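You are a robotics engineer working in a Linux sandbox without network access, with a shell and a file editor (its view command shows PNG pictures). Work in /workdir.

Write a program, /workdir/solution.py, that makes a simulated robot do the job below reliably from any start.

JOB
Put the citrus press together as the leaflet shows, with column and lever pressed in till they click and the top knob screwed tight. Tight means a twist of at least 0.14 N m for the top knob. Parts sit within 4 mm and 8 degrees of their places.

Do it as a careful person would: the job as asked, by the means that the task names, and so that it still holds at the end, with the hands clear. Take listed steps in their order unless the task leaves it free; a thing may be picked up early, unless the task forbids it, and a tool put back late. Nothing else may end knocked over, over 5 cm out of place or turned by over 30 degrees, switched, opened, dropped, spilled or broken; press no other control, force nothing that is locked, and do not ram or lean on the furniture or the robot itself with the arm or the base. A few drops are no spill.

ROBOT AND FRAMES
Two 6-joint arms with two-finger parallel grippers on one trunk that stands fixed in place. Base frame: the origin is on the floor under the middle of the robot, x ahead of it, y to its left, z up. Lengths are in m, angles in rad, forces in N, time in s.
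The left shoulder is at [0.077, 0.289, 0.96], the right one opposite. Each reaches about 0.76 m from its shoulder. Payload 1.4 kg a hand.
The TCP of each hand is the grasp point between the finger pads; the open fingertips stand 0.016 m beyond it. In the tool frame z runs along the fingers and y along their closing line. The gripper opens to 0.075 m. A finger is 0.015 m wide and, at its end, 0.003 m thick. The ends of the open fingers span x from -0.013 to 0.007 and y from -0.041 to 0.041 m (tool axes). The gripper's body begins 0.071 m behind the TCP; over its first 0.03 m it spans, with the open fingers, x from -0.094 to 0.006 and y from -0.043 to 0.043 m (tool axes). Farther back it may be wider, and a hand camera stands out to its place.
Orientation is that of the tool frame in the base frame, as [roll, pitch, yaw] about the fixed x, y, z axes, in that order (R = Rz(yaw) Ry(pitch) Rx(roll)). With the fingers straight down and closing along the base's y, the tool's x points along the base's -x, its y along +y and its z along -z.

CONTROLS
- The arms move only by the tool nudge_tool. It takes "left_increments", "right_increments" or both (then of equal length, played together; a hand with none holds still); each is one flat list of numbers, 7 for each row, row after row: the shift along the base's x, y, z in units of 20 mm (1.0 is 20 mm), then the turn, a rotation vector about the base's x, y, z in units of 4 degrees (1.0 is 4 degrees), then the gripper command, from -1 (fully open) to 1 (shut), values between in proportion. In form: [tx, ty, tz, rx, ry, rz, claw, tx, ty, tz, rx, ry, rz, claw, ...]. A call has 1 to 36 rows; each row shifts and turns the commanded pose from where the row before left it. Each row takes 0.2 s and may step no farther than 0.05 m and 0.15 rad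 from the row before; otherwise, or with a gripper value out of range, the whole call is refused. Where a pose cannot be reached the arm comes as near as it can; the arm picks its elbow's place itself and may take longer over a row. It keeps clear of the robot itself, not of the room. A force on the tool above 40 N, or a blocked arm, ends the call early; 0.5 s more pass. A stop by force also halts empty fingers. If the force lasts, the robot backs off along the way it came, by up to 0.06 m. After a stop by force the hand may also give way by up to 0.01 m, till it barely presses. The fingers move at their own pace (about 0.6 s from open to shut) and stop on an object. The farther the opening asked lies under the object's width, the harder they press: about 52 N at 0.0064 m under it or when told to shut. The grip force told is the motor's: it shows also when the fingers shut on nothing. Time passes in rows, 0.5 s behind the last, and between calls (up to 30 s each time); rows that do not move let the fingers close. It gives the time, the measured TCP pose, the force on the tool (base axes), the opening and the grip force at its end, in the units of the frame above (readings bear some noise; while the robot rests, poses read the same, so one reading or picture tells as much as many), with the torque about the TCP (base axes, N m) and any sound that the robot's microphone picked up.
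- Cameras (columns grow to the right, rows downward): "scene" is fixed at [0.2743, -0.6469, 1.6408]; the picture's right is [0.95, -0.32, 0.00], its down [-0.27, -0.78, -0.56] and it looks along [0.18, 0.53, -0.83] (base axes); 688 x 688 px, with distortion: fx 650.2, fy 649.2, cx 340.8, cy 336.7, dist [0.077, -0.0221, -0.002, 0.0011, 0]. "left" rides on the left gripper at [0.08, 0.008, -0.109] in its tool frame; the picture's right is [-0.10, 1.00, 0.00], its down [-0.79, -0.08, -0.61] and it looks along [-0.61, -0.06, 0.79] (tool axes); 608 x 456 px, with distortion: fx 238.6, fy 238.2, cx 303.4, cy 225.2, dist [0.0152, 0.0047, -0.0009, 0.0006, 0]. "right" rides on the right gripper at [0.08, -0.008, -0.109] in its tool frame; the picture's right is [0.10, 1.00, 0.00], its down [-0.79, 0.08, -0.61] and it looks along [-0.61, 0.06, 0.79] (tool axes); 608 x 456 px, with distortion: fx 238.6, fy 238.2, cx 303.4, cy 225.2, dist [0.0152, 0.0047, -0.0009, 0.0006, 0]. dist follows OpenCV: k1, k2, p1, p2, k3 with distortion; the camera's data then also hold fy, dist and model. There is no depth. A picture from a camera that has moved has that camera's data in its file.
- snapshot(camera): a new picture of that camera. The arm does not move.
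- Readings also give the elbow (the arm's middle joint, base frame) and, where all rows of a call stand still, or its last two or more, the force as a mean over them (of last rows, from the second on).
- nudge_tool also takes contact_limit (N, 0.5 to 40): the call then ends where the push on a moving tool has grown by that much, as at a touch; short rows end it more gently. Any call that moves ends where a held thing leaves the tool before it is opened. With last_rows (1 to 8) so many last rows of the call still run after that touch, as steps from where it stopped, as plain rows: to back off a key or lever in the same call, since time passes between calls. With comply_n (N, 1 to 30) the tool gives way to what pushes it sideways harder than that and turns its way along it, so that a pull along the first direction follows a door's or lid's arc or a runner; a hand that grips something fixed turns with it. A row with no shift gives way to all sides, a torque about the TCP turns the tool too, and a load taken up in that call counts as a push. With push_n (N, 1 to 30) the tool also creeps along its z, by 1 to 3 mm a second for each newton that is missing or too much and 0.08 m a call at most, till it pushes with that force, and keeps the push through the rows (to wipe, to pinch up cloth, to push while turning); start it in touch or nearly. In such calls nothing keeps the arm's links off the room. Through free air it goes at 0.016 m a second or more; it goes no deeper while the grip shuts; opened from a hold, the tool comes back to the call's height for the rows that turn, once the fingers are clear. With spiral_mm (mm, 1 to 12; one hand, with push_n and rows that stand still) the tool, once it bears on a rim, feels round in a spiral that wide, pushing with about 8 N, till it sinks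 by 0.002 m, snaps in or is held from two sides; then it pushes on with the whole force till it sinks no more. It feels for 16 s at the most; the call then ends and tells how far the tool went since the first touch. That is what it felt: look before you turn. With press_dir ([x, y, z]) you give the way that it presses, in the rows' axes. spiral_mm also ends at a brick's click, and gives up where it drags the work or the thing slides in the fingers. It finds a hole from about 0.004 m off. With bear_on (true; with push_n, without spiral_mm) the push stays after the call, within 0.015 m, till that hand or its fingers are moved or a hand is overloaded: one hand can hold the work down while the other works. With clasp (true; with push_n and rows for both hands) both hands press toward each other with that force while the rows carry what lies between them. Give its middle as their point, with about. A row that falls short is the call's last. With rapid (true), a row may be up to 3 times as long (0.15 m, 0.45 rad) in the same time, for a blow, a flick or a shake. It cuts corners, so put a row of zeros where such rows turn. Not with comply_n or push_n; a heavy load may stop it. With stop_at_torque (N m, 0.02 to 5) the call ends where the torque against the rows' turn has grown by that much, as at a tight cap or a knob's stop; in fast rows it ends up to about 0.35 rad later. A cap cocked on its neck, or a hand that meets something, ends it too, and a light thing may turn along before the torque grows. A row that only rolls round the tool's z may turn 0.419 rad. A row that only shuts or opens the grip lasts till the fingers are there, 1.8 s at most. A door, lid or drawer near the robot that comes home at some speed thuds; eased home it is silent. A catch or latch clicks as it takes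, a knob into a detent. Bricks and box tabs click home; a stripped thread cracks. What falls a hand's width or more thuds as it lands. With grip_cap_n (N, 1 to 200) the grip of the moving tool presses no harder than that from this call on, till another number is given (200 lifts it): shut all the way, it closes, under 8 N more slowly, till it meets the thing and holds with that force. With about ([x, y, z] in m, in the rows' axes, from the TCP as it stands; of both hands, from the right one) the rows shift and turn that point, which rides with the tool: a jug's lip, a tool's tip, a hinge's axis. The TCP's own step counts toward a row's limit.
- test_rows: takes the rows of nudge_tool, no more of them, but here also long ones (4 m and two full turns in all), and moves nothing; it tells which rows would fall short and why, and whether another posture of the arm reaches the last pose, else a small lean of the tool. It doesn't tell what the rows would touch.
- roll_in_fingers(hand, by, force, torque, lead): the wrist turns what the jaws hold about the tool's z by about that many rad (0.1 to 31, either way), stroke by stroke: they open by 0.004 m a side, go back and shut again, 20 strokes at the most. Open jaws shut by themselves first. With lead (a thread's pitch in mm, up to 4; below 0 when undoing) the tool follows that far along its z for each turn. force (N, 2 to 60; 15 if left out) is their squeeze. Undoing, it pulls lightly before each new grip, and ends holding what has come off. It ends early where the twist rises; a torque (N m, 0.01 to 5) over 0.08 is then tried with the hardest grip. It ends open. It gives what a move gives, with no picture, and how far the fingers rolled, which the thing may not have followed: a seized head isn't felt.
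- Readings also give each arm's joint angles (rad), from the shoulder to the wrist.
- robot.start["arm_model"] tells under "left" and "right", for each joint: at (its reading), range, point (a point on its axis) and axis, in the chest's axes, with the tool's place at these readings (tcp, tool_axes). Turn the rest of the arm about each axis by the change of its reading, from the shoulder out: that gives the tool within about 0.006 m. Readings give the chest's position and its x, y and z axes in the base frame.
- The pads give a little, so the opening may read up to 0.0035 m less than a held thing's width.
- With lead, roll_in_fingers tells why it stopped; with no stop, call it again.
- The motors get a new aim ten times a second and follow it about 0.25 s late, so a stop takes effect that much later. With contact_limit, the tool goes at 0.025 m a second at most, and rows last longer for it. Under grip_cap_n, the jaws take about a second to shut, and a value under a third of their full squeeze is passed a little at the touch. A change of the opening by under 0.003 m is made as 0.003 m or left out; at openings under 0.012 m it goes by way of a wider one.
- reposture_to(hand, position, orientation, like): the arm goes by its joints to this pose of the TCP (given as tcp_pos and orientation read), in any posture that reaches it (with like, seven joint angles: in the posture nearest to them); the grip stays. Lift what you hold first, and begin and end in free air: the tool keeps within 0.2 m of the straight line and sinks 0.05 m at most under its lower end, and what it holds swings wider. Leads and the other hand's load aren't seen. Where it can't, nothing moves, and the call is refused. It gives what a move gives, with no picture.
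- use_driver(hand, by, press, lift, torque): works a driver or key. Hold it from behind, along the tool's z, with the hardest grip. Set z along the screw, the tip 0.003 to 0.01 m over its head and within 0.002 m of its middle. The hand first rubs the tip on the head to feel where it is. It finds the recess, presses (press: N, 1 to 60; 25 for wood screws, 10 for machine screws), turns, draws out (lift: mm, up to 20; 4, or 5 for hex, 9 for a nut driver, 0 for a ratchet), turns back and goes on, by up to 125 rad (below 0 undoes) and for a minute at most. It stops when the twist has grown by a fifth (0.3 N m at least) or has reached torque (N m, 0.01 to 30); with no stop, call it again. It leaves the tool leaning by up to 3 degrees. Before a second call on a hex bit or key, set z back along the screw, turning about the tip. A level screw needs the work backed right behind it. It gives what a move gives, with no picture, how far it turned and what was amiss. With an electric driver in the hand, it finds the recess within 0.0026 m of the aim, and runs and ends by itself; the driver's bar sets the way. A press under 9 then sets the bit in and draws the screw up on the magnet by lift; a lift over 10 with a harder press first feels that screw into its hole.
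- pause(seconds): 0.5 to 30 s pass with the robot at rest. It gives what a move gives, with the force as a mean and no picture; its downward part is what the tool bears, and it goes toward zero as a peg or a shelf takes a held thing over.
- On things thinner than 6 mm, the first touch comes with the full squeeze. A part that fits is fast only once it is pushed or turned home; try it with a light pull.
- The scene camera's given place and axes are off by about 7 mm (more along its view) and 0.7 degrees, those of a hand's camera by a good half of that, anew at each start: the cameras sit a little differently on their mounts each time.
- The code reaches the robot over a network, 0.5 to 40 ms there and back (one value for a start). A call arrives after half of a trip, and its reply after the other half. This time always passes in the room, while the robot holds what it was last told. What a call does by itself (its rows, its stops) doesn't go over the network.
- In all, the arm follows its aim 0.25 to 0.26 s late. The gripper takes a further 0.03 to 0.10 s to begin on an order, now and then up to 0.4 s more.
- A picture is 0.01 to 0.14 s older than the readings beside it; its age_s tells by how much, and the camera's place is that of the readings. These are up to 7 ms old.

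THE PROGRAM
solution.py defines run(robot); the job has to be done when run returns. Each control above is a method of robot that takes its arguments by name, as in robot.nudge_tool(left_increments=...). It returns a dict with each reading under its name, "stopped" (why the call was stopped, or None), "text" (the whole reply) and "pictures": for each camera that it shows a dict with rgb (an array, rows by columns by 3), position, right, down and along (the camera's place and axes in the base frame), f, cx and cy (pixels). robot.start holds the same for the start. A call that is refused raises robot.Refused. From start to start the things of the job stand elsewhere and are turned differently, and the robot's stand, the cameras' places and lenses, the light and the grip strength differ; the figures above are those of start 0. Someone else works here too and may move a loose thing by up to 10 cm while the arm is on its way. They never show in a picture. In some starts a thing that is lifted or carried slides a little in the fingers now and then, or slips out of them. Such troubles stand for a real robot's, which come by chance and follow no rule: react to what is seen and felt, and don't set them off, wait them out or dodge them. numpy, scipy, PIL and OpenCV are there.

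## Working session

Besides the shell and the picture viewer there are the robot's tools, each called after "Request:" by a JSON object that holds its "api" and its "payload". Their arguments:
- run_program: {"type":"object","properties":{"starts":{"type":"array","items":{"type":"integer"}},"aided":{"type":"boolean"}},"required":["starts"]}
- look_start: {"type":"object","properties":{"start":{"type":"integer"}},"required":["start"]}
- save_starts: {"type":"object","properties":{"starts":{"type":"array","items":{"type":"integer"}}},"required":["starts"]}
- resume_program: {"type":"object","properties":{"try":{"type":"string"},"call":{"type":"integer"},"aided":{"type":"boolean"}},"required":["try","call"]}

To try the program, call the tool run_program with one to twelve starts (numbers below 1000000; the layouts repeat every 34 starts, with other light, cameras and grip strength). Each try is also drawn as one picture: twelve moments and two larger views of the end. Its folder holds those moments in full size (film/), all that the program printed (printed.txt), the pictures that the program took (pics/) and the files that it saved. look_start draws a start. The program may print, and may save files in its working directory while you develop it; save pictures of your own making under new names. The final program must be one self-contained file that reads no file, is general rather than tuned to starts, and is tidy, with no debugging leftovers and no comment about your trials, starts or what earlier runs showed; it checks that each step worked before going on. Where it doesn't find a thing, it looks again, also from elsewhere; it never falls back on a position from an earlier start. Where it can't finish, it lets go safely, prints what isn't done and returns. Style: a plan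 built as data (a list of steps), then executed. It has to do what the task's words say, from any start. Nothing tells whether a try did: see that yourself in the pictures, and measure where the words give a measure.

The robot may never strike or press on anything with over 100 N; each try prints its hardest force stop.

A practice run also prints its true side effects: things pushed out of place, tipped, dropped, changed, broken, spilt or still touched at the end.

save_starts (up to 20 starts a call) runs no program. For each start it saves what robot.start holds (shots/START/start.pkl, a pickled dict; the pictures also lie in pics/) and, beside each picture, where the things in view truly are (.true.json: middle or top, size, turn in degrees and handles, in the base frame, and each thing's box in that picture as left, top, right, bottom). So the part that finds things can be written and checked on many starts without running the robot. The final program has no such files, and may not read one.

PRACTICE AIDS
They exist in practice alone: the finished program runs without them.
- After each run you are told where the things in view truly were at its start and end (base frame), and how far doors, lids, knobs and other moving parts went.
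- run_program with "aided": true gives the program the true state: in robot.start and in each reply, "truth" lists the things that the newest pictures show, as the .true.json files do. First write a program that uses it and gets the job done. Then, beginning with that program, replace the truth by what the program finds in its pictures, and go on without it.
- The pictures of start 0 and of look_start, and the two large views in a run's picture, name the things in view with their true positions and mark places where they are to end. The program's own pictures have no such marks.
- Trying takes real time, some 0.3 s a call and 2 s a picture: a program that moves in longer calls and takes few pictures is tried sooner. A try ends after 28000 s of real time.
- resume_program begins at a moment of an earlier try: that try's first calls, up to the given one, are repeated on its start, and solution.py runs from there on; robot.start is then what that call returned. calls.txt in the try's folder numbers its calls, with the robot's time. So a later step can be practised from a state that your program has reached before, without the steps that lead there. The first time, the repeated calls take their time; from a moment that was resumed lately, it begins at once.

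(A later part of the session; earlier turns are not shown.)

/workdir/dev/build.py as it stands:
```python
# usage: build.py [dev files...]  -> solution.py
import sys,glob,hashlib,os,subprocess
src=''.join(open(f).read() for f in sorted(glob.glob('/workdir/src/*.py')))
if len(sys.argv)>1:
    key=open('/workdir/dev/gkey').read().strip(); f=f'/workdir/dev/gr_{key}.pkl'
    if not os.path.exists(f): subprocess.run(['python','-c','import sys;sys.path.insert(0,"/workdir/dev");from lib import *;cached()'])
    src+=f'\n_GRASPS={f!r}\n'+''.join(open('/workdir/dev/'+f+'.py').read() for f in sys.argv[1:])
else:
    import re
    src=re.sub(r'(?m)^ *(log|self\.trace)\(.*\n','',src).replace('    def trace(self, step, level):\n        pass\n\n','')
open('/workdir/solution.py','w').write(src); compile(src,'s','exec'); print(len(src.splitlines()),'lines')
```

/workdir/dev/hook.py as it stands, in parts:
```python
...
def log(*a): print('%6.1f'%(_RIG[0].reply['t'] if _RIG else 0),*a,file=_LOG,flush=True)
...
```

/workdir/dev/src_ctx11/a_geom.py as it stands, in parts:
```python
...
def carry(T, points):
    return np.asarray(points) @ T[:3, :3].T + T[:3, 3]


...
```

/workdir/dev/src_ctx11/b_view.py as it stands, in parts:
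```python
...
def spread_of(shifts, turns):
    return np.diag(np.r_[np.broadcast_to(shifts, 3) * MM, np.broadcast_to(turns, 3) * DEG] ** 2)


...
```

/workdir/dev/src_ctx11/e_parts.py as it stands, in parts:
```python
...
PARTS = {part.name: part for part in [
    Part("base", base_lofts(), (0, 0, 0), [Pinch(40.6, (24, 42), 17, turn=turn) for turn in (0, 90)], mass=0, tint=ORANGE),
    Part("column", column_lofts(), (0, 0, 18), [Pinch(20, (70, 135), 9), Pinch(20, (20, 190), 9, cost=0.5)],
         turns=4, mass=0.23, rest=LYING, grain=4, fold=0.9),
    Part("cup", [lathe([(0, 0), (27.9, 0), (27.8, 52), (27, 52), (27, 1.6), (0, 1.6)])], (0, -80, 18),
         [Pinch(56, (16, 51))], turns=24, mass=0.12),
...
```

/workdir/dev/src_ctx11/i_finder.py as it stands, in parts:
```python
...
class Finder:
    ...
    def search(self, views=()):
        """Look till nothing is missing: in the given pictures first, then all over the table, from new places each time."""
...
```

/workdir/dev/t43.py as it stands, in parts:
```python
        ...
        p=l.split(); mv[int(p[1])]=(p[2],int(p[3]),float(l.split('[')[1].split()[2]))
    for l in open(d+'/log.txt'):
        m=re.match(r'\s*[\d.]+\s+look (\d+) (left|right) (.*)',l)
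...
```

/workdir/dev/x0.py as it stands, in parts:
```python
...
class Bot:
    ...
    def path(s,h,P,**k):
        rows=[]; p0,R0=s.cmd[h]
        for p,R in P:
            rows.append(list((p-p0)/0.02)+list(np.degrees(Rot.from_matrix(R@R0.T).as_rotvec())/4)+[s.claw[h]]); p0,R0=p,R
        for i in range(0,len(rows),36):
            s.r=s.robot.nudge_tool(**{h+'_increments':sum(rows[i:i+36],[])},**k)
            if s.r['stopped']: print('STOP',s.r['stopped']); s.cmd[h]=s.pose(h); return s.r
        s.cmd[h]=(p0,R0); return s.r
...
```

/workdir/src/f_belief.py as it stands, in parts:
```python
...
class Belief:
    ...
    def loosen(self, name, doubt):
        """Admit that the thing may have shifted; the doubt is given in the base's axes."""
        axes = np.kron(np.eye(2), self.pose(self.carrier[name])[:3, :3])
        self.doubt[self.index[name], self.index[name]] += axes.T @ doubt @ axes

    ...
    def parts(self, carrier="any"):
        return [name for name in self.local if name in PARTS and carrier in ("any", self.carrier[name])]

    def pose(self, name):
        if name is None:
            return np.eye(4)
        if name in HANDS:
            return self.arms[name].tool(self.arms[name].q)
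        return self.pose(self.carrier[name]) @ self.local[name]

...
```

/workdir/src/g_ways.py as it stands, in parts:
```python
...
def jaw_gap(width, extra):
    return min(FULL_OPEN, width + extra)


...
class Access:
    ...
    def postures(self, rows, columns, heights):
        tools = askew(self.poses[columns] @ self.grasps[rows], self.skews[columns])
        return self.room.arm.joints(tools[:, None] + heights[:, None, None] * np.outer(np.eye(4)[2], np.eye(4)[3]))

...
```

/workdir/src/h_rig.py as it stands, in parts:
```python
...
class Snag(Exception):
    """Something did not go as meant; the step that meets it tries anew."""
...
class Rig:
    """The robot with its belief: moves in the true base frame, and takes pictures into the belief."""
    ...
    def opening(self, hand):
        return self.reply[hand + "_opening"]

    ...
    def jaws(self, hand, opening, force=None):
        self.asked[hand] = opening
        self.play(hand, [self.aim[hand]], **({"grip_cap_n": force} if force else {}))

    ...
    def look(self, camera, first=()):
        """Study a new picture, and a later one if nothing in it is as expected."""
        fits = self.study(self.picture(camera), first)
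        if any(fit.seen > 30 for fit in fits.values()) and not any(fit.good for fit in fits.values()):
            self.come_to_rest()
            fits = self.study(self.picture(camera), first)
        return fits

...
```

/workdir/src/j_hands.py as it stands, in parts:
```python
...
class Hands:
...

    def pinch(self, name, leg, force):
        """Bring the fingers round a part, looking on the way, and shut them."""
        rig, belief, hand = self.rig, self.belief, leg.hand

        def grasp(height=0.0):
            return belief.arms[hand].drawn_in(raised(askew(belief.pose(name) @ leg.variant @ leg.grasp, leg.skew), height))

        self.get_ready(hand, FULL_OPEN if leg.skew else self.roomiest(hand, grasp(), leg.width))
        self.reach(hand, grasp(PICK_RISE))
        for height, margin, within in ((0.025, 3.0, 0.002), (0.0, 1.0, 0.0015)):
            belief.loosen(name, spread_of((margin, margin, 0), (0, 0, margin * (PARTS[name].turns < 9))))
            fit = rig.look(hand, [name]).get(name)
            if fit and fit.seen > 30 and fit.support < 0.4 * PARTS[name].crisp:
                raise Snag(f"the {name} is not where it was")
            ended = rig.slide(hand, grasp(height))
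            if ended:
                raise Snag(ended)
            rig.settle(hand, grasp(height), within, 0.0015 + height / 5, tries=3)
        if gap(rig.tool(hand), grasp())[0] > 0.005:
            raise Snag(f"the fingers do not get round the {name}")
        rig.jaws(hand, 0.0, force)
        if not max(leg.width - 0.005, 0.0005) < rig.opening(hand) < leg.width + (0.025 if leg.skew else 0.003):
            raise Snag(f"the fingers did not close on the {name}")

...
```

```bash
cd /workdir; W=100 dev/lg 052_start1007 . 22;  head -14 runs/052_start1007/moves.txt | tr -s ' '; echo "048_start1001 584" > dev/cp; rm dev/stop
```

```text
 289.3 ===== cup
 289.3 look 159 scene lea:0.75/1.3 bas:0.71/0.4 hea:0.43/1.8 cup:0.54/1.3 str:0.69/2.2 fun:0.70/1.4 
 289.3 search done calls 0
 289.3 best cup right skew 0 cost 2.2 final True w 56 at [ 0. -10. 52.] pick (-34, 65) place (-1, 65) [ 505.4 -258.6] calls 0
 306.0 look 164 right lea:0.79/2.2 cup:0.75/1.0
 307.6 settle True [ 1.4 -0. 4.9 -0.1 -0.7 0.1] bias [ 1. 5. -9.5 4.5 -2.1 0.5] calls 0
 307.6 look 166 right lea:0.79/1.4 cup:0.60/2.2
 309.7 settle True [-0.2 0.7 0.9 0. -0.4 -0.3] bias [ 0.7 7.3 -9. 0.9 -1.4 -1.2] calls 1
 313.9 look 171 right lea:0.72/2.8 cup:0.81/1.2
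 313.9 take cup opening 54.4 inhand [-0. -6.2 -5.9 -1.5 -0.1 -0.1] F [13.9 -3.9 -3.6] dz 17.7 calls 12
 313.9 best cup right skew 0 cost 0.0 final True w 56 at [ -0. -16.2 46.1] pick (-31, 65) place (-1, 63) [ 505.3 -258.7] calls 0
 320.9 look 173 right lea:0.70/1.0 bas:0.60/1.4 cup:0.67/0.5 col:0.74/3.3 spa:0.67/1.7 kno:0.60/0.6 
 322.2 look 175 right lea:0.71/0.6 bas:0.55/1.5 cup:0.73/0.6 col:0.77/1.9 lev:0.52/2.1 spa:0.71/1.3 
 328.2 watch True [ 1.6 265.8 80.4] calls 1
 328.2 look 177 left lea:0.70/3.8 bas:0.65/1.8 spr:0.53/0.8 col:0.58/1.9 cup:0.69/1.3 hea:0.74/0.3 f
 329.4 settle True [ 0.3 0.6 -0.2 -0.1 -0. -0.1] bias [-0.4 6.7 -6.1 -1.2 2.8 -0.4] calls 1
 330.3 z 2 off [-0.6 0.7 2.6 0. 0.2 0.2] F [-0.2 0.6 -0.6] push 0
 331.2 z 2 off [-1. -0.3 1.2 0.1 -0.3 -0.1] F [0.9 0.1 0.4] push 2
 332.1 z 0 off [ 0.8 1.1 1.3 0.2 -0.7 0.2] F [-3.1 -1.2 8.7] push 4
 335.1 look 185 left lea:0.75/1.4 bas:0.68/1.0 spr:0.53/0.9 hea:0.74/0.3 col:0.61/0.9 fun:0.52/0.3 l
 335.1 look 186 right bas:0.72/1.2 lea:0.74/1.6 lev:0.50/1.1 cup:0.63/0.6 hea:0.34/1.3 col:0.69/1.8 
 335.1 z 0 off [-0.2 1.6 -0.2 0.7 -0.1 0.3] F 
160 160 l 29 [ 0.347 -0.462 1.906 1.376 -0.005 -0.009] dq [ 5.6 -2.6 6.1 3.8 3.5 2.8] F [ 1.5 0.7 1.7 0. -0. 0. ] op 33.5 
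161 161 r 1 [-0.274 1.051 0.933 0.726 0.973 -0.992] dq [ 0.9 1.1 3.4 -2. -1.1 -2.1] F [ 0.8 0.6 0.9 0. 0. -0. ] op 74.2 
162 162 r 20 [-0.278 1.371 0.557 0.163 -0.28 0.133] dq [ 2.1 10.3 -18.4 7.4 -9.8 5.6] F [ 0.4 -0.4 0.7 -0. 0. 0. ] op 74.2 
165 165 r 3 [-0.273 1.43 0.517 0.138 -0.288 0.137] dq [ 3.5 23.8 -29.2 16.7 -9.6 3.1] F [-0.2 -0.6 -0.7 0. 0. 0.1] op 74.2 
167 167 r 3 [-0.278 1.489 0.5 0.102 -0.25 0.115] dq [-2.2 13.8 -8.5 -7.9 3.8 -6.4] F [-8.1 3.3 1.8 0. 0. -0.1] op 74.2 
168 168 r 1 [-0.277 1.475 0.54 0.069 -0.253 0.117] dq [ -3.6 27.7 -39. 18.7 8.1 -9.6] F [ 0.7 0.2 0.3 0. 0. -0. ] op 74.2 
169 169 r 1 [-0.279 1.488 0.541 0.058 -0.249 0.108] dq [ -2. 15.5 -40.7 29.4 3.4 -1.3] F [-4.5 1.9 0.7 0. 0. 0. ] op 54.4 
170 170 r 5 [-0.282 1.371 0.588 0.124 -0.246 0.108] dq [ 1.7 -0.9 -42.9 9.5 -2.6 -3.5] F [13.9 -3.9 -3.6 0. 0.1 -0.1] op 54.4 
172 172 r 24 [ 0.132 0.448 2.426 -0.771 -0.146 0.072] dq [ 7.1 4.6 -8.1 -16.8 -3.2 -2.1] F [-2.5 -0.7 -1.4 -0. -0.1 -0.1] op 54.4 
174 174 r 2 [ 0.143 0.531 2.449 -0.889 -0.16 0.067] dq [ 2. 4.7 -5.3 -23.6 0.7 -2.7] F [ 0.9 0.3 2. 0. 0.1 -0. ] op 54.4 
176 176 l 25 [-0.621 0.911 1.242 0.082 -0.77 0.526] dq [ 1.4 14.3 -8.1 4.3 -8.2 11.5] F [-1.3 0.4 1.6 0. 0. 0. ] op 33.5 
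178 178 r 1 [ 0.152 0.56 2.456 -0.932 -0.165 0.061] dq [ -0.6 3.7 -7.3 -20. 1.6 -4.3] F [-1.9 -0.8 3.4 0.1 0.1 0. ] op 54.4 
179 179 r 2 [ 0.149 0.57 2.457 -0.94 -0.158 0.061] dq [ -2. 11. -8.8 -29. 3.3 -3.4] F [-0.2 0.6 -0.6 0. 0. 0. ] op 54.4 
180 180 r 2 [ 0.148 0.581 2.465 -0.964 -0.16 0.062] dq [ -3. 13.1 -10.2 22.8 3.2 -4.9] F [ 0.9 0.1 0.4 0. -0. 0. ] op 54.4 
```

Request:
{"api": "resume_program", "payload": {"try": "048_start1001", "call": 584}}

```text
start 1001: the program ran to its end; ended at 1462 s after 196 calls; force stops 0; side effects: none; picture: runs/053_start1001/film.png
truly, at the start (base frame, m): press base middle [0.53, -0.07, 0.762], turned -90.0 degrees; juice cup middle [0.308, 0.001, 0.766], turned -142.0 degrees; square spacer middle [0.377, -0.139, 0.76], turned -77.0 degrees; ring arm middle [0.463, 0.104, 0.753], turned -98.0 degrees; juice funnel middle [0.528, -0.243, 0.761], turned -84.0 degrees; strainer cone middle [0.37, -0.252, 0.76], turned 81.0 degrees; return spring middle [0.359, -0.08, 0.764], turned 81.0 degrees; press head middle [0.523, -0.425, 0.762], turned 4.0 degrees; rubber buffer middle [0.52, 0.227, 0.748], turned 17.0 degrees; square column middle [0.34, 0.192, 0.75], turned 89.0 degrees; top knob middle [0.608, -0.236, 0.752], turned 173.0 degrees; press lever middle [0.753, -0.355, 0.751], turned 159.0 degrees
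truly, at the end (base frame, m): press base middle [0.53, -0.07, 0.762], turned -90.0 degrees; juice cup middle [0.506, -0.07, 0.784], turned -140.0 degrees; square spacer middle [0.585, -0.07, 0.805], turned -90.0 degrees; ring arm middle [0.534, -0.07, 0.837], turned -90.0 degrees; juice funnel middle [0.506, -0.069, 0.837], turned -78.0 degrees; strainer cone middle [0.504, -0.069, 0.866], turned 68.0 degrees; return spring middle [0.585, -0.07, 0.876], turned 62.0 degrees; press head middle [0.539, -0.078, 0.922], turned -90.0 degrees; rubber buffer middle [0.585, -0.07, 0.954], turned -90.0 degrees; square column middle [0.585, -0.07, 0.866], turned 0.0 degrees; top knob middle [0.585, -0.07, 0.974], turned 166.0 degrees; press lever middle [0.584, -0.109, 0.983], turned -132.0 degrees
lever: out of reach
lever: out of reach
lever: the fingers do not get round the lever
```

```bash
cd /workdir; W=70 dev/lg 053_start1001 . 200 | grep -vE "search done|^ *[0-9.]+ +z " | cut -c1-150 | head -80
```

```text
1037.1 ===== lever
1037.1 look 585 scene lea:0.76/0.7 bas:0.73/0.1 hea:0.54/0.2 rin:0.51/
1037.1 SHOVE right
1059.6 look 589 right lev!:0.61/6.4
1062.7 look 591 right lev!:0.62/6.6
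1067.1 settle False [ 3. -1.3 4.1 -0.1 -0.4 0.1] bias [ 5.4 -14.7 40. -17.8 -4. 1.2] calls 3
1081.5 admit lever [ 760.7 -346.5 750.9] up [1. 0. 0.] calls 0
1081.5 SHOVE right
1102.6 look 608 right lea!:0.65/7.1 lev:0.59/3.7
1102.6 SNAG out of reach
1119.8 admit lever [ 762.1 -346.7 750.9] up [1. 0. 0.] calls 0
1119.8 look 618 scene lea:0.77/0.6 hea:0.51/0.2 rin:0.45/0.0 bas!:0.18
1119.8 SHOVE right
1141.5 look 622 right lev:0.52/3.4
1143.5 settle True [ 0.2 0.7 -0. -0.1 0.5 0. ] bias [0. 0. 0. 0. 0. 0.] calls 0
1168.4 admit lever [ 757.9 -345.9 750.9] up [1. 0. 0.] calls 0
1168.4 by_table lever right cost 10.9 calls 0
1168.4 best lever right skew -48 cost 10.9 final False w 22 at [ 0. -8. 123.5] pick (64, 54) place (68, 55) [341.3 133.5] calls 0
1188.4 look 639 right lea!:0.60/6.3 lev:0.51/3.3
1189.6 settle True [-0.3 -0.1 -1.7 0.1 -0.1 0.3] bias [0. 0. 0. 0. 0. 0.] calls 0
1189.6 look 641 right lea:0.80/3.3 lev:0.70/2.7
1189.6 SNAG out of reach
1207.2 admit lever [ 757.8 -346.2 750.9] up [1. 0. 0.] calls 0
1207.2 look 651 scene lea:0.84/1.3 bas:0.60/0.1 hea:0.52/0.2 rin:0.54/
1207.2 SHOVE right
1225.5 look 655 right lea:0.75/4.8 lev:0.61/2.6
1230.2 settle False [ 1. 0.7 4. -0.2 -1. -0.2] bias [-0.1 -3.1 22.1 -9.8 -0.5 2.8] calls 3
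1248.9 admit lever [ 733.1 -344.3 750.9] up [1. 0. 0.] calls 0
1248.9 by_table lever right cost 9.3 calls 0
1248.9 best lever right skew -48 cost 9.3 final False w 22 at [ -0. 8. 123.5] pick (68, 53) place (68, 55) [341.3 133.5] calls 0
1269.7 look 673 right lea:0.68/2.8 lev:0.62/3.8
1272.8 settle True [-0.2 1.1 -3.8 0.2 0.3 -0. ] bias [-2.6 -2.3 1.1 -3. 3.9 -0.7] calls 2
1272.8 look 677 right lea:0.61/5.4 lev!:0.60/6.6
1276.2 settle False [ 3.3 0.6 8. -0.3 -1. -0.1] bias [-1.4 -7.1 23.6 -3.8 2.9 -0.2] calls 3
1276.2 SNAG the fingers do not get round the lever
1292.6 admit lever [ 733.7 -344.3 750.9] up [1. 0. 0.] calls 0
1292.6 look 691 scene lea:0.88/0.5 bas:0.83/0.1 lev:0.57/1.1 kno:0.61/
1292.6 SHOVE right
1310.1 look 695 right lev:0.63/1.5
1315.6 settle True [ 0.6 -1.2 1. -0.1 -0.1 -0.4] bias [ 1.2 -3.8 5.5 -3.9 -3. -0.2] calls 3
1334.5 admit lever [ 709.6 -336. 750.9] up [1. 0. 0.] calls 0
1334.5 by_table lever right cost 8.8 calls 0
1334.5 best lever right skew -48 cost 8.8 final False w 22 at [ -0. 8. 123.5] pick (69, 49) place (68, 50) [341.3 133.5] calls 0
1349.0 look 713 right lea:0.62/1.4 lev:0.64/2.3
1351.0 settle True [-1.9 0.5 -0.8 0.1 0.1 -0. ] bias [ 0.7 8.5 -13. 5.1 1.1 -0.4] calls 1
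1351.0 look 716 right lea:0.75/0.9 lev:0.61/1.4
1352.3 settle True [-1. 0.2 0.3 0.1 0. 0. ] bias [ 0.7 8.5 -13. 5.1 1.1 -0.4] calls 0
1353.9 look 719 right lea:0.72/1.3 lev:0.60/0.2
1355.8 look 721 right lea:0.64/1.6 lev:0.66/0.5
1355.8 take lever opening 21.1 inhand [-0.2 -2.1 10.5 -0. 0.9 0.5] F [ 3.7 -0.6 -3.6] dz 13.9 calls 12
1355.8 by_table lever right cost 4.1 calls 0
1355.8 best lever right skew 0 cost 4.1 final False w 22 at [ -0.2 5.9 134. ] pick (21, 49) place (69, 50) [341.3 133.5] calls 0
1375.8 look 724 right lea:0.80/2.2 bas:0.74/0.7 lev:0.60/1.1
1377.1 settle True [-0. 1.2 1.5 -0.2 0.4 -0.1] bias [ 0.7 8.5 -13. 5.1 1.1 -0.4] calls 0
1381.3 look 730 right lea:0.79/0.9 bas:0.78/1.0 lev:0.55/3.0
1381.3 best lever left skew 0 cost 1.1 final True w 22 at [ 0. -10. 112.2] pick (-110, -24) place (-39, 66) [ 590.5 -102.2] calls 0
1394.5 look 734 left bas:0.67/0.9 cup:0.59/0.6 lev:0.72/1.9
1395.8 settle True [-0.7 -0.2 1.4 -0.2 0.1 0.2] bias [0. 0. 0. 0. 0. 0.] calls 0
1395.8 look 736 left bas:0.58/4.1 lev:0.70/1.4
1397.8 settle True [-0.3 0.1 0.8 -0. 0. 0.1] bias [ 0.9 1.4 3. -2.4 -0.1 0.8] calls 1
1400.3 look 741 left bas:0.67/2.0 lev:0.74/0.8
1400.3 take lever opening 21.5 inhand [-0.1 -0.2 -0.7 -0.1 0. -0.1] F [ 0.3 1.4 -3.3] dz 6.0 calls 11
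1400.3 best lever left skew 0 cost 0.0 final True w 22 at [ -0.1 -10.2 111.6] pick (-110, -24) place (-39, 66) [ 590.5 -102.3] calls 0
1407.5 look 743 left lea:0.80/1.7 kno:0.47/3.1 lev:0.61/0.4 buf:0.72/0
1408.5 look 745 left lea:0.70/3.7 kno:0.47/2.0 buf:0.65/1.7 hea:0.58/0
1413.0 watch True [-104. -182.3 60. ] calls 1
1413.0 look 747 right lea:0.73/2.8 hea:0.54/0.5 spr:0.53/1.0 col!:0.24
1414.8 settle True [ 0.7 0.3 -0.2 -0.1 -0. 0.2] bias [ 1.1 -3.5 3.5 -2.4 -1.9 -0.4] calls 2
1421.3 jab 9.0 [-0.8 -0.1 0.9 0.1 -0.2 -0. ] False
1423.4 jab 12.7 [-0.1 -0.4 5.4 -0.1 -0.4 -0.1] False
1425.5 jab 16.4 [-0.2 2.2 -0.2 0.1 -0.4 0.1] False
1428.5 jab 20.099999999999998 [-1.4 0.2 2.8 0.2 -0.2 0.1] False
1431.9 look 762 right lea:0.71/1.2 hea:0.49/1.3 col!:0.22/0.1 spr:0.53
1431.9 look 763 left lea:0.79/0.8 hea:0.52/0.7 kno:0.48/1.0 buf:0.72/1
1442.5 look 767 right lea:0.77/2.4 hea:0.53/1.2 lev:0.67/2.0 kno:0.46/
1445.6 settle True [ 0.6 -0.2 1. -0. -0.3 -0.1] bias [-1.8 -1.7 -1.7 2.3 1.1 -3.2] calls 2
1447.8 jab 9.0 [ 0.5 -0.3 1.8 -0.3 0.1 0.1] False
1449.2 jab 12.7 [-1.3 2. -1.1 0.3 -0.3 0.2] False
1451.3 jab 16.4 [-0.2 0.6 -0.5 0. -0. 0.4] False
1451.3 REPLY 775 {'heard': 'snap'}
```

```bash
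cd /workdir; cat dev/drop.py; cat dev/dropwhich; grep -H -A2 -E "slipped out|DROPPED" runs/04[0-8]*/log.txt | grep -E "slipped|DROPPED|admit" | tr -s ' ' | sed 's#runs/##; s#/log.txt##; s/cpu.*//' | cut -c1-130; for r in 1003 1006; do W=0 dev/lg 048_start$r "slipped" 6; done
```

```text
# ======================= DEV: drop practice (start numbers 500..999)
import re as _re
_m=_re.search(r'start(\d+)',os.getcwd()); _START=int(_m.group(1)) if _m else -1
log('cwd',os.getcwd())
_DROP=np.random.default_rng(max(_START,0)); _DROPPED=set()
_WHICH=open('/workdir/dev/dropwhich').read().strip().split(',') if os.path.exists('/workdir/dev/dropwhich') else []
_follow=Rig.follow
def _f(s,hand,postures,**o):
    held=s.belief.parts(hand)
    if 500<=_START<1000 and held and held[0] in _WHICH and held[0] not in _DROPPED and len(postures)>=9:
        n=held[0]; _DROPPED.add(n); k=max(1,int(len(postures)*_DROP.uniform(0.05,0.65)))
        e=_follow(s,hand,postures[:k],**o)
        if e: return e
        at=carry(s.belief.pose(n),PARTS[n].mesh.centre)
        s.jaws(hand,jaw_gap(s.opening(hand),0.012)); s.jaws(hand,0.0); log('DROPPED',n,'from',at*1e3,'opening',s.opening(hand)*1e3)
        return 'dropped for practice'
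    return _follow(s,hand,postures,**o)
Rig.follow=_f
column,cup,spacer,ring arm,funnel,strainer,spring,head,buffer,knob,lever
041_start46: 408.4 SNAG the ring arm slipped out of the fingers
044_start19: 228.6 SNAG the cup slipped out of the fingers
044_start19- 256.1 admit cup [ 481.4 -141.7 766. ] up [0. 0. 1.] 
044_start19: 414.9 SNAG the ring arm slipped out of the fingers
044_start19- 440.2 admit ring arm [242. 63.5 753.5] up [0. 0. 1.] 
045_start53: 162.9 SNAG the cup slipped out of the fingers
045_start53- 184.1 admit cup [ 510.2 -200.5 766. ] up [0. 0. 1.] 
045_start64: 111.2 SNAG the column slipped out of the fingers
045_start64- 136.3 admit column [261.9 140.9 750. ] up [1. 0. 0.] 
045_start65: 569.9 SNAG the head slipped out of the fingers
045_start65- 594.7 admit head [ 481.2 -372.3 762.5] up [0. 0. 1.] 
046_start512: 162.0 DROPPED column from [359. 9.5 803.4] opening 0.0
046_start512- 186.8 admit column [357. 8.7 750. ] up [1. 0. 0.] 
046_start512: 346.4 DROPPED spacer from [ 514.5 -115.1 1037.3] opening 0.0
046_start513: 114.8 DROPPED column from [295.5 132.4 832.5] opening 0.0
046_start513- 137.9 admit column [299.7 118.4 750. ] up [1. 0. 0.] 
046_start513: 291.4 DROPPED spacer from [478.1 104.2 907.4] opening 0.0
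046_start513- 316.8 admit spacer [512.8 264.6 755. ] up [1. 0. 0.] 
046_start513: 334.1 SNAG the spacer slipped out of the fingers
046_start513- 359.5 admit spacer [487.7 202.6 755. ] up [1. 0. 0.] 
046_start513: 465.4 DROPPED ring arm from [400.2 247. 946.1] opening 0.0
046_start513- 488.1 admit ring arm [357.6 362.4 753.5] up [0. 0. 1.] 
046_start513: 565.7 DROPPED funnel from [314.8 -62.3 865.7] opening 0.0
046_start513- 586.9 admit funnel [318. -73.6 764.4] up [0.1 0. 1. ] 
046_start513: 662.4 DROPPED strainer from [ 538.8 -185.5 837.7] opening 0.0
046_start513- 690.3 admit strainer [ 559.3 -180.8 761. ] up [0. 0. 1.] 
046_start513: 755.2 DROPPED spring from [ 550.1 -29.2 1058.6] opening 0.0
046_start513- 897.1 admit spring [ 517.1 -346.3 757.5] up [-0.9 0.3 -0. ] 
046_start513:1349.9 DROPPED head from [ 415.4 -344.5 815.1] opening 0.0
046_start516: 169.6 DROPPED column from [392.3 53.1 797.8] opening 0.0
046_start516- 195.1 admit column [391.3 58.2 750. ] up [1. 0. 0.] 
046_start528: 120.6 DROPPED column from [365.4 28.6 983.4] opening 0.0
048_start1003: 192.3 SNAG the cup slipped out of the fingers
048_start1003- 217.2 admit cup [ 451.7 -374.7 766. ] up [0. 0. 1.] 
 192.3 SNAG the cup slipped out of the fingers
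 217.2 admit cup [ 451.7 -374.7 766. ] up [0. 0. 1.] calls 0
 217.2 search done calls 0
 217.2 best cup right skew 0 cost 0.3 final True w 56 at [-0. 4. 34.] pick (-12, 0) place (-3, 0) [ 377.5 -228.1] calls 0
 233.4 settle True [-0.1 -0.3 0.8 -0.1 0. -0.5] bias [0. 0. 0. 0. 0. 0.] calls 0
 234.9 settle True [-0. -0.4 -0. 0.1 0.2 -0.2] bias [0. 0. 0. 0. 0. 0.] calls 0
```

```bash
cd /workdir; cat src/i_finder.py
```

```text
# ---------------------------------------------------------------- finding things

SURVEY = [("left", (0.34, 0.27)), ("left", (0.58, 0.22)), ("left", (0.58, -0.05)), ("left", (0.34, 0.0)),
          ("right", (0.34, -0.22)), ("right", (0.58, -0.25)), ("right", (0.58, -0.52)), ("right", (0.34, -0.5))]
COLUMN_BODY = 0.204
END_FOR_END = shift(z=COLUMN_BODY) @ rot_x(np.pi)
SEARCHED = np.array([(0.1, -0.8), (0.95, 0.46)])


class Volume:
    """The colours that some pictures show at each point of a grid over the table, leaving out the things that are known."""

    def __init__(self, views, known, cell, height):
        self.cell, self.border = cell, 30
        self.low = np.r_[SEARCHED[0] - self.border * cell, TABLE_TOP + cell / 2]
        self.shape = np.r_[np.ceil(np.ptp(SEARCHED, axis=0) / cell) + 2 * self.border, np.ceil(height / cell)].astype(int)
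        cells = np.indices(self.shape[:2] - 2 * self.border).reshape(2, -1).T + self.border
        self.feet, self.spots = cells @ (self.shape[1] * self.shape[2], self.shape[2]), self.low[:2] + cells * cell
        self.tints, weights = np.zeros((self.shape.prod(), 6), np.float32), np.zeros(self.shape.prod(), np.float32)
        least = np.ones_like(weights)
        for view in views:
            clear = view.clear_of(known)
            for layer in range(self.shape[2]):
                points = np.c_[self.spots, np.full(len(cells), self.low[2] + layer * cell)]
                shown = np.flatnonzero(view.shows(points))
                u, v = view.cells(view.project(points[shown]))
                shown, tints = shown[clear[v, u]], view.tints[v, u][clear[v, u]] * view.TINT
                at, weight = self.feet[shown] + layer, np.minimum(view.focal[0] * MM / view.depth(points[shown]), 0.9) ** 2
                self.tints[at] += weight[:, None] * tints
                weights[at] += weight
                least[at] = np.minimum(least[at], tints[:, NOT_WOOD])
        wood = (self.tints[:, NOT_WOOD] < 0.3 * weights).reshape(self.shape)[..., 0]
        self.tints /= weights[:, None] + 0.015
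        self.filled = (self.tints[:, NOT_WOOD] + np.where(weights > 0, least, 0.5)) / 2
        patches, count = ndimage.label(ndimage.binary_opening(wood, iterations=2))
        self.table = np.zeros(wood.shape, np.uint8)
        if count:
            sizes = np.bincount(patches[patches > 0])
            top = np.argwhere((sizes > 0.1 * sizes.max())[patches])
            cv2.fillConvexPoly(self.table, cv2.convexHull(top[:, ::-1].astype(np.int32)), 1)

    def offsets(self, points):
        cells = np.round(points / self.cell - (0, 0, 0.5)).astype(int)
        return np.clip(cells, (-self.border, -self.border, 0), (self.border, self.border, self.shape[2] - 1)) @ (
            self.shape[1] * self.shape[2], self.shape[2], 1)

    def candidates(self, part, rest, count):
        """The poses at which the part's colours are there and the space around it is empty, best first."""
        chance, found, half = np.random.default_rng(0), [], self.shape[2] * self.cell / 2
        tinted = ndimage.maximum_filter(self.tints[:, part.tint].reshape(self.shape).max(2), 7)
        tinted *= part.name in ("base", "leaflet") or self.table
        hopeful = np.flatnonzero(tinted.ravel()[self.feet // self.shape[2]] > 0.35)
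        rest = shift(*-carry(rest, part.mesh.centre)[:2]) @ rest
        inside, outside = (chance.permutation(points[abs(carry(rest, points)[:, 2] - half) < half + slack])[:140]
                           for points, slack in ((part.hull, 0.002), (part.halo, 0)))
        turns = part.turns if abs(rest[2, 2]) > 0.99 else 1
        for yaw in np.arange(*part.headings / turns - (0, 0.01), np.clip(0.011 / part.mesh.radius, 0.08, 0.4)):
            T = rot_z(yaw) @ rest
            within, without, tints = self.offsets(carry(T, inside)), self.offsets(carry(T, outside)), part.tints(inside)
            likely = hopeful[self.tints[self.feet[hopeful, None] + within[:16], tints[:16]].mean(1) > 0.3]
            feet = self.feet[likely, None]
            score = self.tints[feet + within, tints].mean(1) - self.filled[feet + without].mean(1)
            found += [(score[k], shift(*self.spots[likely[k]], TABLE_TOP) @ T) for k in np.argsort(-score)[:300]]
        chosen = []
        for score, T in sorted(found, key=lambda one: -one[0]):
            if len(chosen) == count or score < 0.05:
                break
            if all(np.linalg.norm(carry(T, part.mesh.centre) - carry(kept, part.mesh.centre)) > max(0.025, 0.3 * part.mesh.radius)
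                   or (abs(part.alike @ inv(kept)[None] @ T - np.eye(4))[:, :3, :3].max((1, 2)).min() > 0.7) for kept in chosen):
                chosen.append(T)
        return chosen


def level(fit):
    return nudged(fit.expected, fit.twist * (1, 1, 0, 0, 0, 1))


class Finder:
    def __init__(self, rig):
        self.rig, self.belief, self.eyes, self.met = rig, rig.belief, [], set()

    def look_over(self, hand, spot, distances):
        """A picture of a spot from well above it, and from elsewhere than before; None if there is no such place."""
        rig, target = self.rig, np.r_[spot, TABLE_TOP + 0.02][:3]
        rig.park(other_hand(hand))
        q, rays, aside = rig.viewpoints(hand, target, distances)
        new = np.min([np.linalg.norm(target + rays - eye, axis=1) for eye in self.eyes] + [np.full(len(q), 0.12)], 0)
        score = 2 * np.minimum(unit(rays)[:, 2], 0.9) + 8 * new - 0.5 * aside - 0.15 * np.linalg.norm(q - rig.joints(hand), axis=1)
        if not rig.travel_to_best(hand, q, score):
            return None
        self.eyes.append(self.belief.pose(hand + " camera")[:3, 3])
        return rig.picture(hand)

    def tour(self, stops, distances):
        """A picture of the whole scene, and one of each spot by the hand that is named with it."""
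        for hand in HANDS:
            self.rig.park(hand)
        views = [self.rig.picture("scene")] + [self.look_over(hand, spot, distances) for hand, spot in stops]
        return [view for view in views if view is not None and view.tints is not None]

    def close_ups(self, spot):
        near, far = nearer_first(spot)
        return self.tour([(far, spot), (near, spot), (near, spot)], (0.24, 0.3, 0.36))

    def missing(self):
        return [name for name in PARTS if name not in self.belief.local]

    def search(self, views=()):
        """Look till nothing is missing: in the given pictures first, then all over the table, from new places each time."""
        for attempt in range(not views, 4):
            if not self.missing():
                return
            views = self.tour(SURVEY, (0.34, 0.4) if attempt < 2 else (0.27, 0.34)) if attempt else views
            self.drop_unseen(views)
            if "base" in self.missing():
                self.find_base(views)
            if "leaflet" in self.missing() and "base" in self.belief.local:
                self.find(["leaflet"], views, cell=0.008, height=0.03)
            if "base" in self.belief.local:
                self.find([name for name in self.missing() if name != "leaflet"], views)
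        if self.missing():
            raise Snag("not found: " + ", ".join(self.missing()))

    def drop_unseen(self, views):
        """Forget the loose things that the pictures do not show where they were: what falls may knock others aside."""
        loose = [name for name in self.belief.parts(None) if PARTS[name].pinches and name != "base" and self.belief.on_table(name)]
        for view in self.revisit(views):
            self.rig.study(view, only=self.belief.parts())
        for name in loose:
            if self.rig.missed[name] > 1:
                log('doubted',name)
                self.belief.forget(name)

    def revisit(self, views):
        """Go through earlier pictures, with the belief's arm put back to where each was taken."""
        for view in views:
            now = self.rig.joints(view.camera) if view.camera in HANDS else None
            if now is not None:
                self.belief.moved(view.camera, view.posture)
            view.pose = self.belief.pose(view.camera + " camera")
            yield view
            view.pose = self.belief.pose(view.camera + " camera")
            if now is not None:
                self.belief.moved(view.camera, now)

    def known(self):
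        return [(PARTS[name].mesh, self.belief.pose(name)) for name in self.belief.parts()]

    @staticmethod
    def clearest(part, T, views):
        def size(view):
            points = carry(T, part.hull)
            return view.shows(points).mean() ** 2 * min(view.focal[0] * MM / max(view.depth(points.mean(0)), 0.05), 1.0)

        return sorted(views, key=size, reverse=True)[:4]

    def checked(self, part, T, views, on_table=True):
        """A candidate laid onto the edges of the pictures that show it best: how well it fits (1 as usual), and its better pose."""
        supports, phases, place = [], part.phases, max(4, 0.1 * part.mesh.radius / MM)
        for view in self.clearest(part, T, views):
            doubt = resting_doubt(part.name, place, 6) + spread_of(1.5, 0.3) if on_table else spread_of((2, 2, 5), (3, 3, 5))
            fit = max((Fit(view, part.mesh, T @ phase, doubt, self.known()) for phase in phases), key=lambda fit: fit.support)
            if fit.seen > 25:
                supports.append(fit.support / part.crisp)
                if supports[-1] > 0.6:
                    T, phases = level(fit) if on_table else fit.pose, phases[:1]
            if len(supports) == 2 and max(supports) < 0.5:
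                break
        return (np.mean(sorted(supports)[-3:]) if len(supports) > 1 else 0.0), T

    def propped(self, part, T, views):
        """Like checked, for a candidate that may lean on something."""
        doubt, T = spread_of((6, 6, 7), (9, 9, 7)), raised(T, 0.005)
        for view in self.clearest(part, T, views):
            fit = Fit(view, part.mesh, T, doubt, self.known())
            if fit.seen > 25 and fit.support > 0.65 * part.crisp:
                T, doubt = fit.pose, fit.left + spread_of(2.5, 3)
        rating, T = self.checked(part, T, views, False)
        return (rating - 0.12) * (carry(T, part.hull)[:, 2].min() > TABLE_TOP - 0.004), T

    def rated(self, part, volume, views, count):
        """Ratings and poses for a part. One that was met before may have fallen over since, or onto something."""
        fallen = part.name in self.met
        guesses = [T for rest in (part.falls if fallen else [part.rest]) for T in volume.candidates(part, rest, count)]
        options = sorted((self.checked(part, T, views) for T in guesses), key=lambda option: -option[0])
        if fallen and options and options[0][0] < 0.92:
            options += [self.propped(part, T, views) for _, T in options[:5]]
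        return options

    def overlaps(self, part, T):
        points = carry(T, part.hull)
        return any((PARTS[name].solid.distance(carry(inv(self.belief.pose(name)), points)) < 0).mean() > 0.04
                   or (part.solid.distance(carry(inv(T) @ self.belief.pose(name), PARTS[name].hull)) < 0).mean() > 0.04
                   for name in self.belief.parts())

    def find(self, names, views, cell=0.005, height=0.065):
        """Take those of the named things into the belief that the pictures show, the clearest first."""
        found, before = [], None
        while len(found) not in (before, len(names)):
            volume, before = Volume(list(self.revisit(views)), self.known(), cell, height), len(found)
            many = len(names) - before > 3 and not found
            options = [(*option, name) for name in names if name not in found
                       for option in self.rated(PARTS[name], volume, views, 6 if many else 8)]
            del volume
            for rating, T, name in sorted(options, key=lambda option: -option[0]):
                if rating > (0.85 if many else 0.68) and name not in found and not self.overlaps(PARTS[name], T):
                    self.admit(name, T)
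                    found.append(name)
        for view in self.revisit(views):
            self.rig.study(view, only=found)
        if "column" in found:
            self.turn_stud_right(views)

    def admit(self, name, T):
        part = PARTS[name]
        doubt = resting_doubt(name, 5, 4) if part.lies_flat(T) else spread_of(4, 4)
        doubt[3:, 3:] += np.outer(T[:3, 2], T[:3, 2]) * (len(part.phases) > 1) * (90 * DEG) ** 2
        self.belief.put(name, T, doubt)
        self.rig.missed[name] = 0
        self.met.add(name)

    def find_among(self, name, poses, views, need):
        """Take a part into the belief if the pictures show it near one of the poses; tells whether they do."""
        views = list(self.revisit(views))
        rating, T = max((self.checked(PARTS[name], T, views, False) for T in poses), key=lambda option: option[0])
        log('among',name,rating)
        if rating > need:
            self.belief.put(name, T, spread_of(3, 3))
            for view in self.revisit(views):
                self.rig.study(view, [name], only=[name])
        return rating > need

    def turn_stud_right(self, views):
        """The column's ends look much alike; the stud's is the one beyond which a narrow ridge, duller than the wood, goes on."""
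        for tip in carry(self.belief.pose("column"), np.outer((0, COLUMN_BODY), UP)):
            view = self.look_over(nearer_first(tip)[0], tip, (0.22, 0.27, 0.33))
            if view is not None and view.tints is not None:
                self.rig.study(view, ["column"])
                views = [*views, view]
        T, votes, weights = self.belief.pose("column"), np.zeros(2), np.zeros(2)
        for view, end in itertools.product(list(self.revisit(views)), (0, 1)):
            axis = carry(T, np.outer(end * COLUMN_BODY + (2 * end - 1) * np.arange(-4, 22) * MM, UP))
            grid = axis + np.arange(-10, 11)[:, None, None] * MM * unit(np.cross(T[:3, 2], axis[4] - view.pose[:3, 3]))
            if view.shows(grid[2:-2]).all():
                pixels = view.project(grid).astype(np.float32)
                tone = ndimage.uniform_filter1d(cv2.remap(view.tones, pixels, None, cv2.INTER_LINEAR) @ (0.5, 1, 1) * view.TONE, 3, 0)
                dip = np.maximum(np.minimum(tone[1:8], tone[13:20]) - tone[7:14], 0)
                weight = np.linalg.det(pixels[[11, 10], [4, 5]] - pixels[10, 4]) ** 2
                votes[end] += weight * ndimage.uniform_filter1d(dip ** 0.7, 9, 1)[:, 4:].max()
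                weights[end] += weight
        beyond = (votes + 0.015 * 0.25) / (weights + 0.015)
        log('stud',beyond,weights)
        if beyond[0] > beyond[1]:
            self.belief.put("column", T @ END_FOR_END, resting_doubt("column", 5, 1))
            for view in self.revisit(views):
                self.rig.study(view, only=["column"])

    def find_base(self, views):
        """The base is found in one picture alone; by it the cameras of all the others are set right."""
        part, options = PARTS["base"], []
        for view in self.revisit(views):
            for T in Volume([view], [], 0.008, 0.05).candidates(part, part.rest, 3):
                fit = Fit(view, part.mesh, T, spread_of((14, 14, 6), (2, 2, 12)))
                options.append((fit.support * min(fit.seen, 150), fit.support, level(fit), view))
        _, support, T, first = max(options, key=lambda option: option[0], default=(0, 0, None, None))
        if support > 0.55:
            self.belief.put("base", T, resting_doubt("base", 30, 6))
            self.rig.missed["base"] = 0
            for view in self.revisit([first] + [view for view in views if view is not first]):
                self.belief.sight(view, "base", 0.5)

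    def calibrate(self, hand):
        """Look at the base from two quite different postures, to learn how this arm's readings are off."""
        rig, centre = self.rig, carry(self.belief.pose("base"), PARTS["base"].mesh.centre)
        rig.park(other_hand(hand))
        for liking in (-1, 1):
            q, rays, aside = rig.viewpoints(hand, centre, (0.28, 0.34))
            score = (liking * np.linalg.norm(q - rig.joints(hand), axis=1) - 0.3 * aside - 3 * np.maximum(0.6 - unit(rays)[:, 2], 0)
                     - 9 * (self.belief.arms[hand].tool(q)[:, 2, 3] < TABLE_TOP + 0.12))
            if rig.travel_to_best(hand, q, score):
                rig.look(hand)
```

```bash
cd /workdir; python - <<'E'
def sub(f,a,b,n=1):
    s=open(f).read(); assert s.count(a)==n,(f,a,s.count(a)); open(f,'w').write(s.replace(a,b))
sub('src/j_hands.py','''    def pinch(self, name, leg, force):
''','''    def make_sure_of(self, name, hand, margin):
        """Look at a part on the way to it; the margin is how many mm and degrees it may have shifted."""
        self.belief.loosen(name, spread_of((margin, margin, 0), (0, 0, margin * (PARTS[name].turns < 9))))
        fit = self.rig.look(hand, [name]).get(name)
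        if fit and fit.seen > 30 and fit.support < 0.4 * PARTS[name].crisp:
            raise Snag(f"the {name} is not where it was")

    def pinch(self, name, leg, force):
''')
sub('src/j_hands.py','''            belief.loosen(name, spread_of((margin, margin, 0), (0, 0, margin * (PARTS[name].turns < 9))))
            fit = rig.look(hand, [name]).get(name)
            if fit and fit.seen > 30 and fit.support < 0.4 * PARTS[name].crisp:
                raise Snag(f"the {name} is not where it was")
''','''            self.make_sure_of(name, hand, margin)
''')
sub('src/j_hands.py','''        rig.look(hand, [name])
        first, last =''','''        self.make_sure_of(name, hand, 3.0)
        first, last =''')
open('dev/drop.py','w').write('''
# ======================= DEV: drop practice (start numbers 500..999): let go early in the first lift or carry of each part
import re as _re
_m=_re.search(r'start(\\d+)',os.getcwd()); _START=int(_m.group(1)) if _m else -1
_DROP=np.random.default_rng(max(_START,0)); _DROPPED=set()
_WHICH=open('/workdir/dev/dropwhich').read().strip().split(',') if os.path.exists('/workdir/dev/dropwhich') else []
_follow=Rig.follow; _LATE={n:_DROP.random()<0.5 for n in PARTS}
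def _f(s,hand,postures,**o):
    held=s.belief.parts(hand)
    if 500<=_START<1000 and held and held[0] in _WHICH and held[0] not in _DROPPED and len(postures)>=(9 if _LATE[held[0]] else 3):
        n=held[0]; _DROPPED.add(n); k=max(1,int(len(postures)*_DROP.uniform(*((0.05,0.25) if _LATE[n] else (0.6,1)))))
        e=_follow(s,hand,postures[:k],**o)
        if e: return e
        at=carry(s.belief.pose(n),PARTS[n].mesh.centre)
        s.jaws(hand,jaw_gap(s.opening(hand),0.012)); s.jaws(hand,0.0); log('DROPPED',n,'from',at*1e3,'opening',s.opening(hand)*1e3)
        return 'dropped for practice'
    return _follow(s,hand,postures,**o)
Rig.follow=_f
''')
E
python dev/build.py hook drop; ls dev/stop
```

```text
2817 linesls: cannot access 'dev/stop': No such file or directory
```

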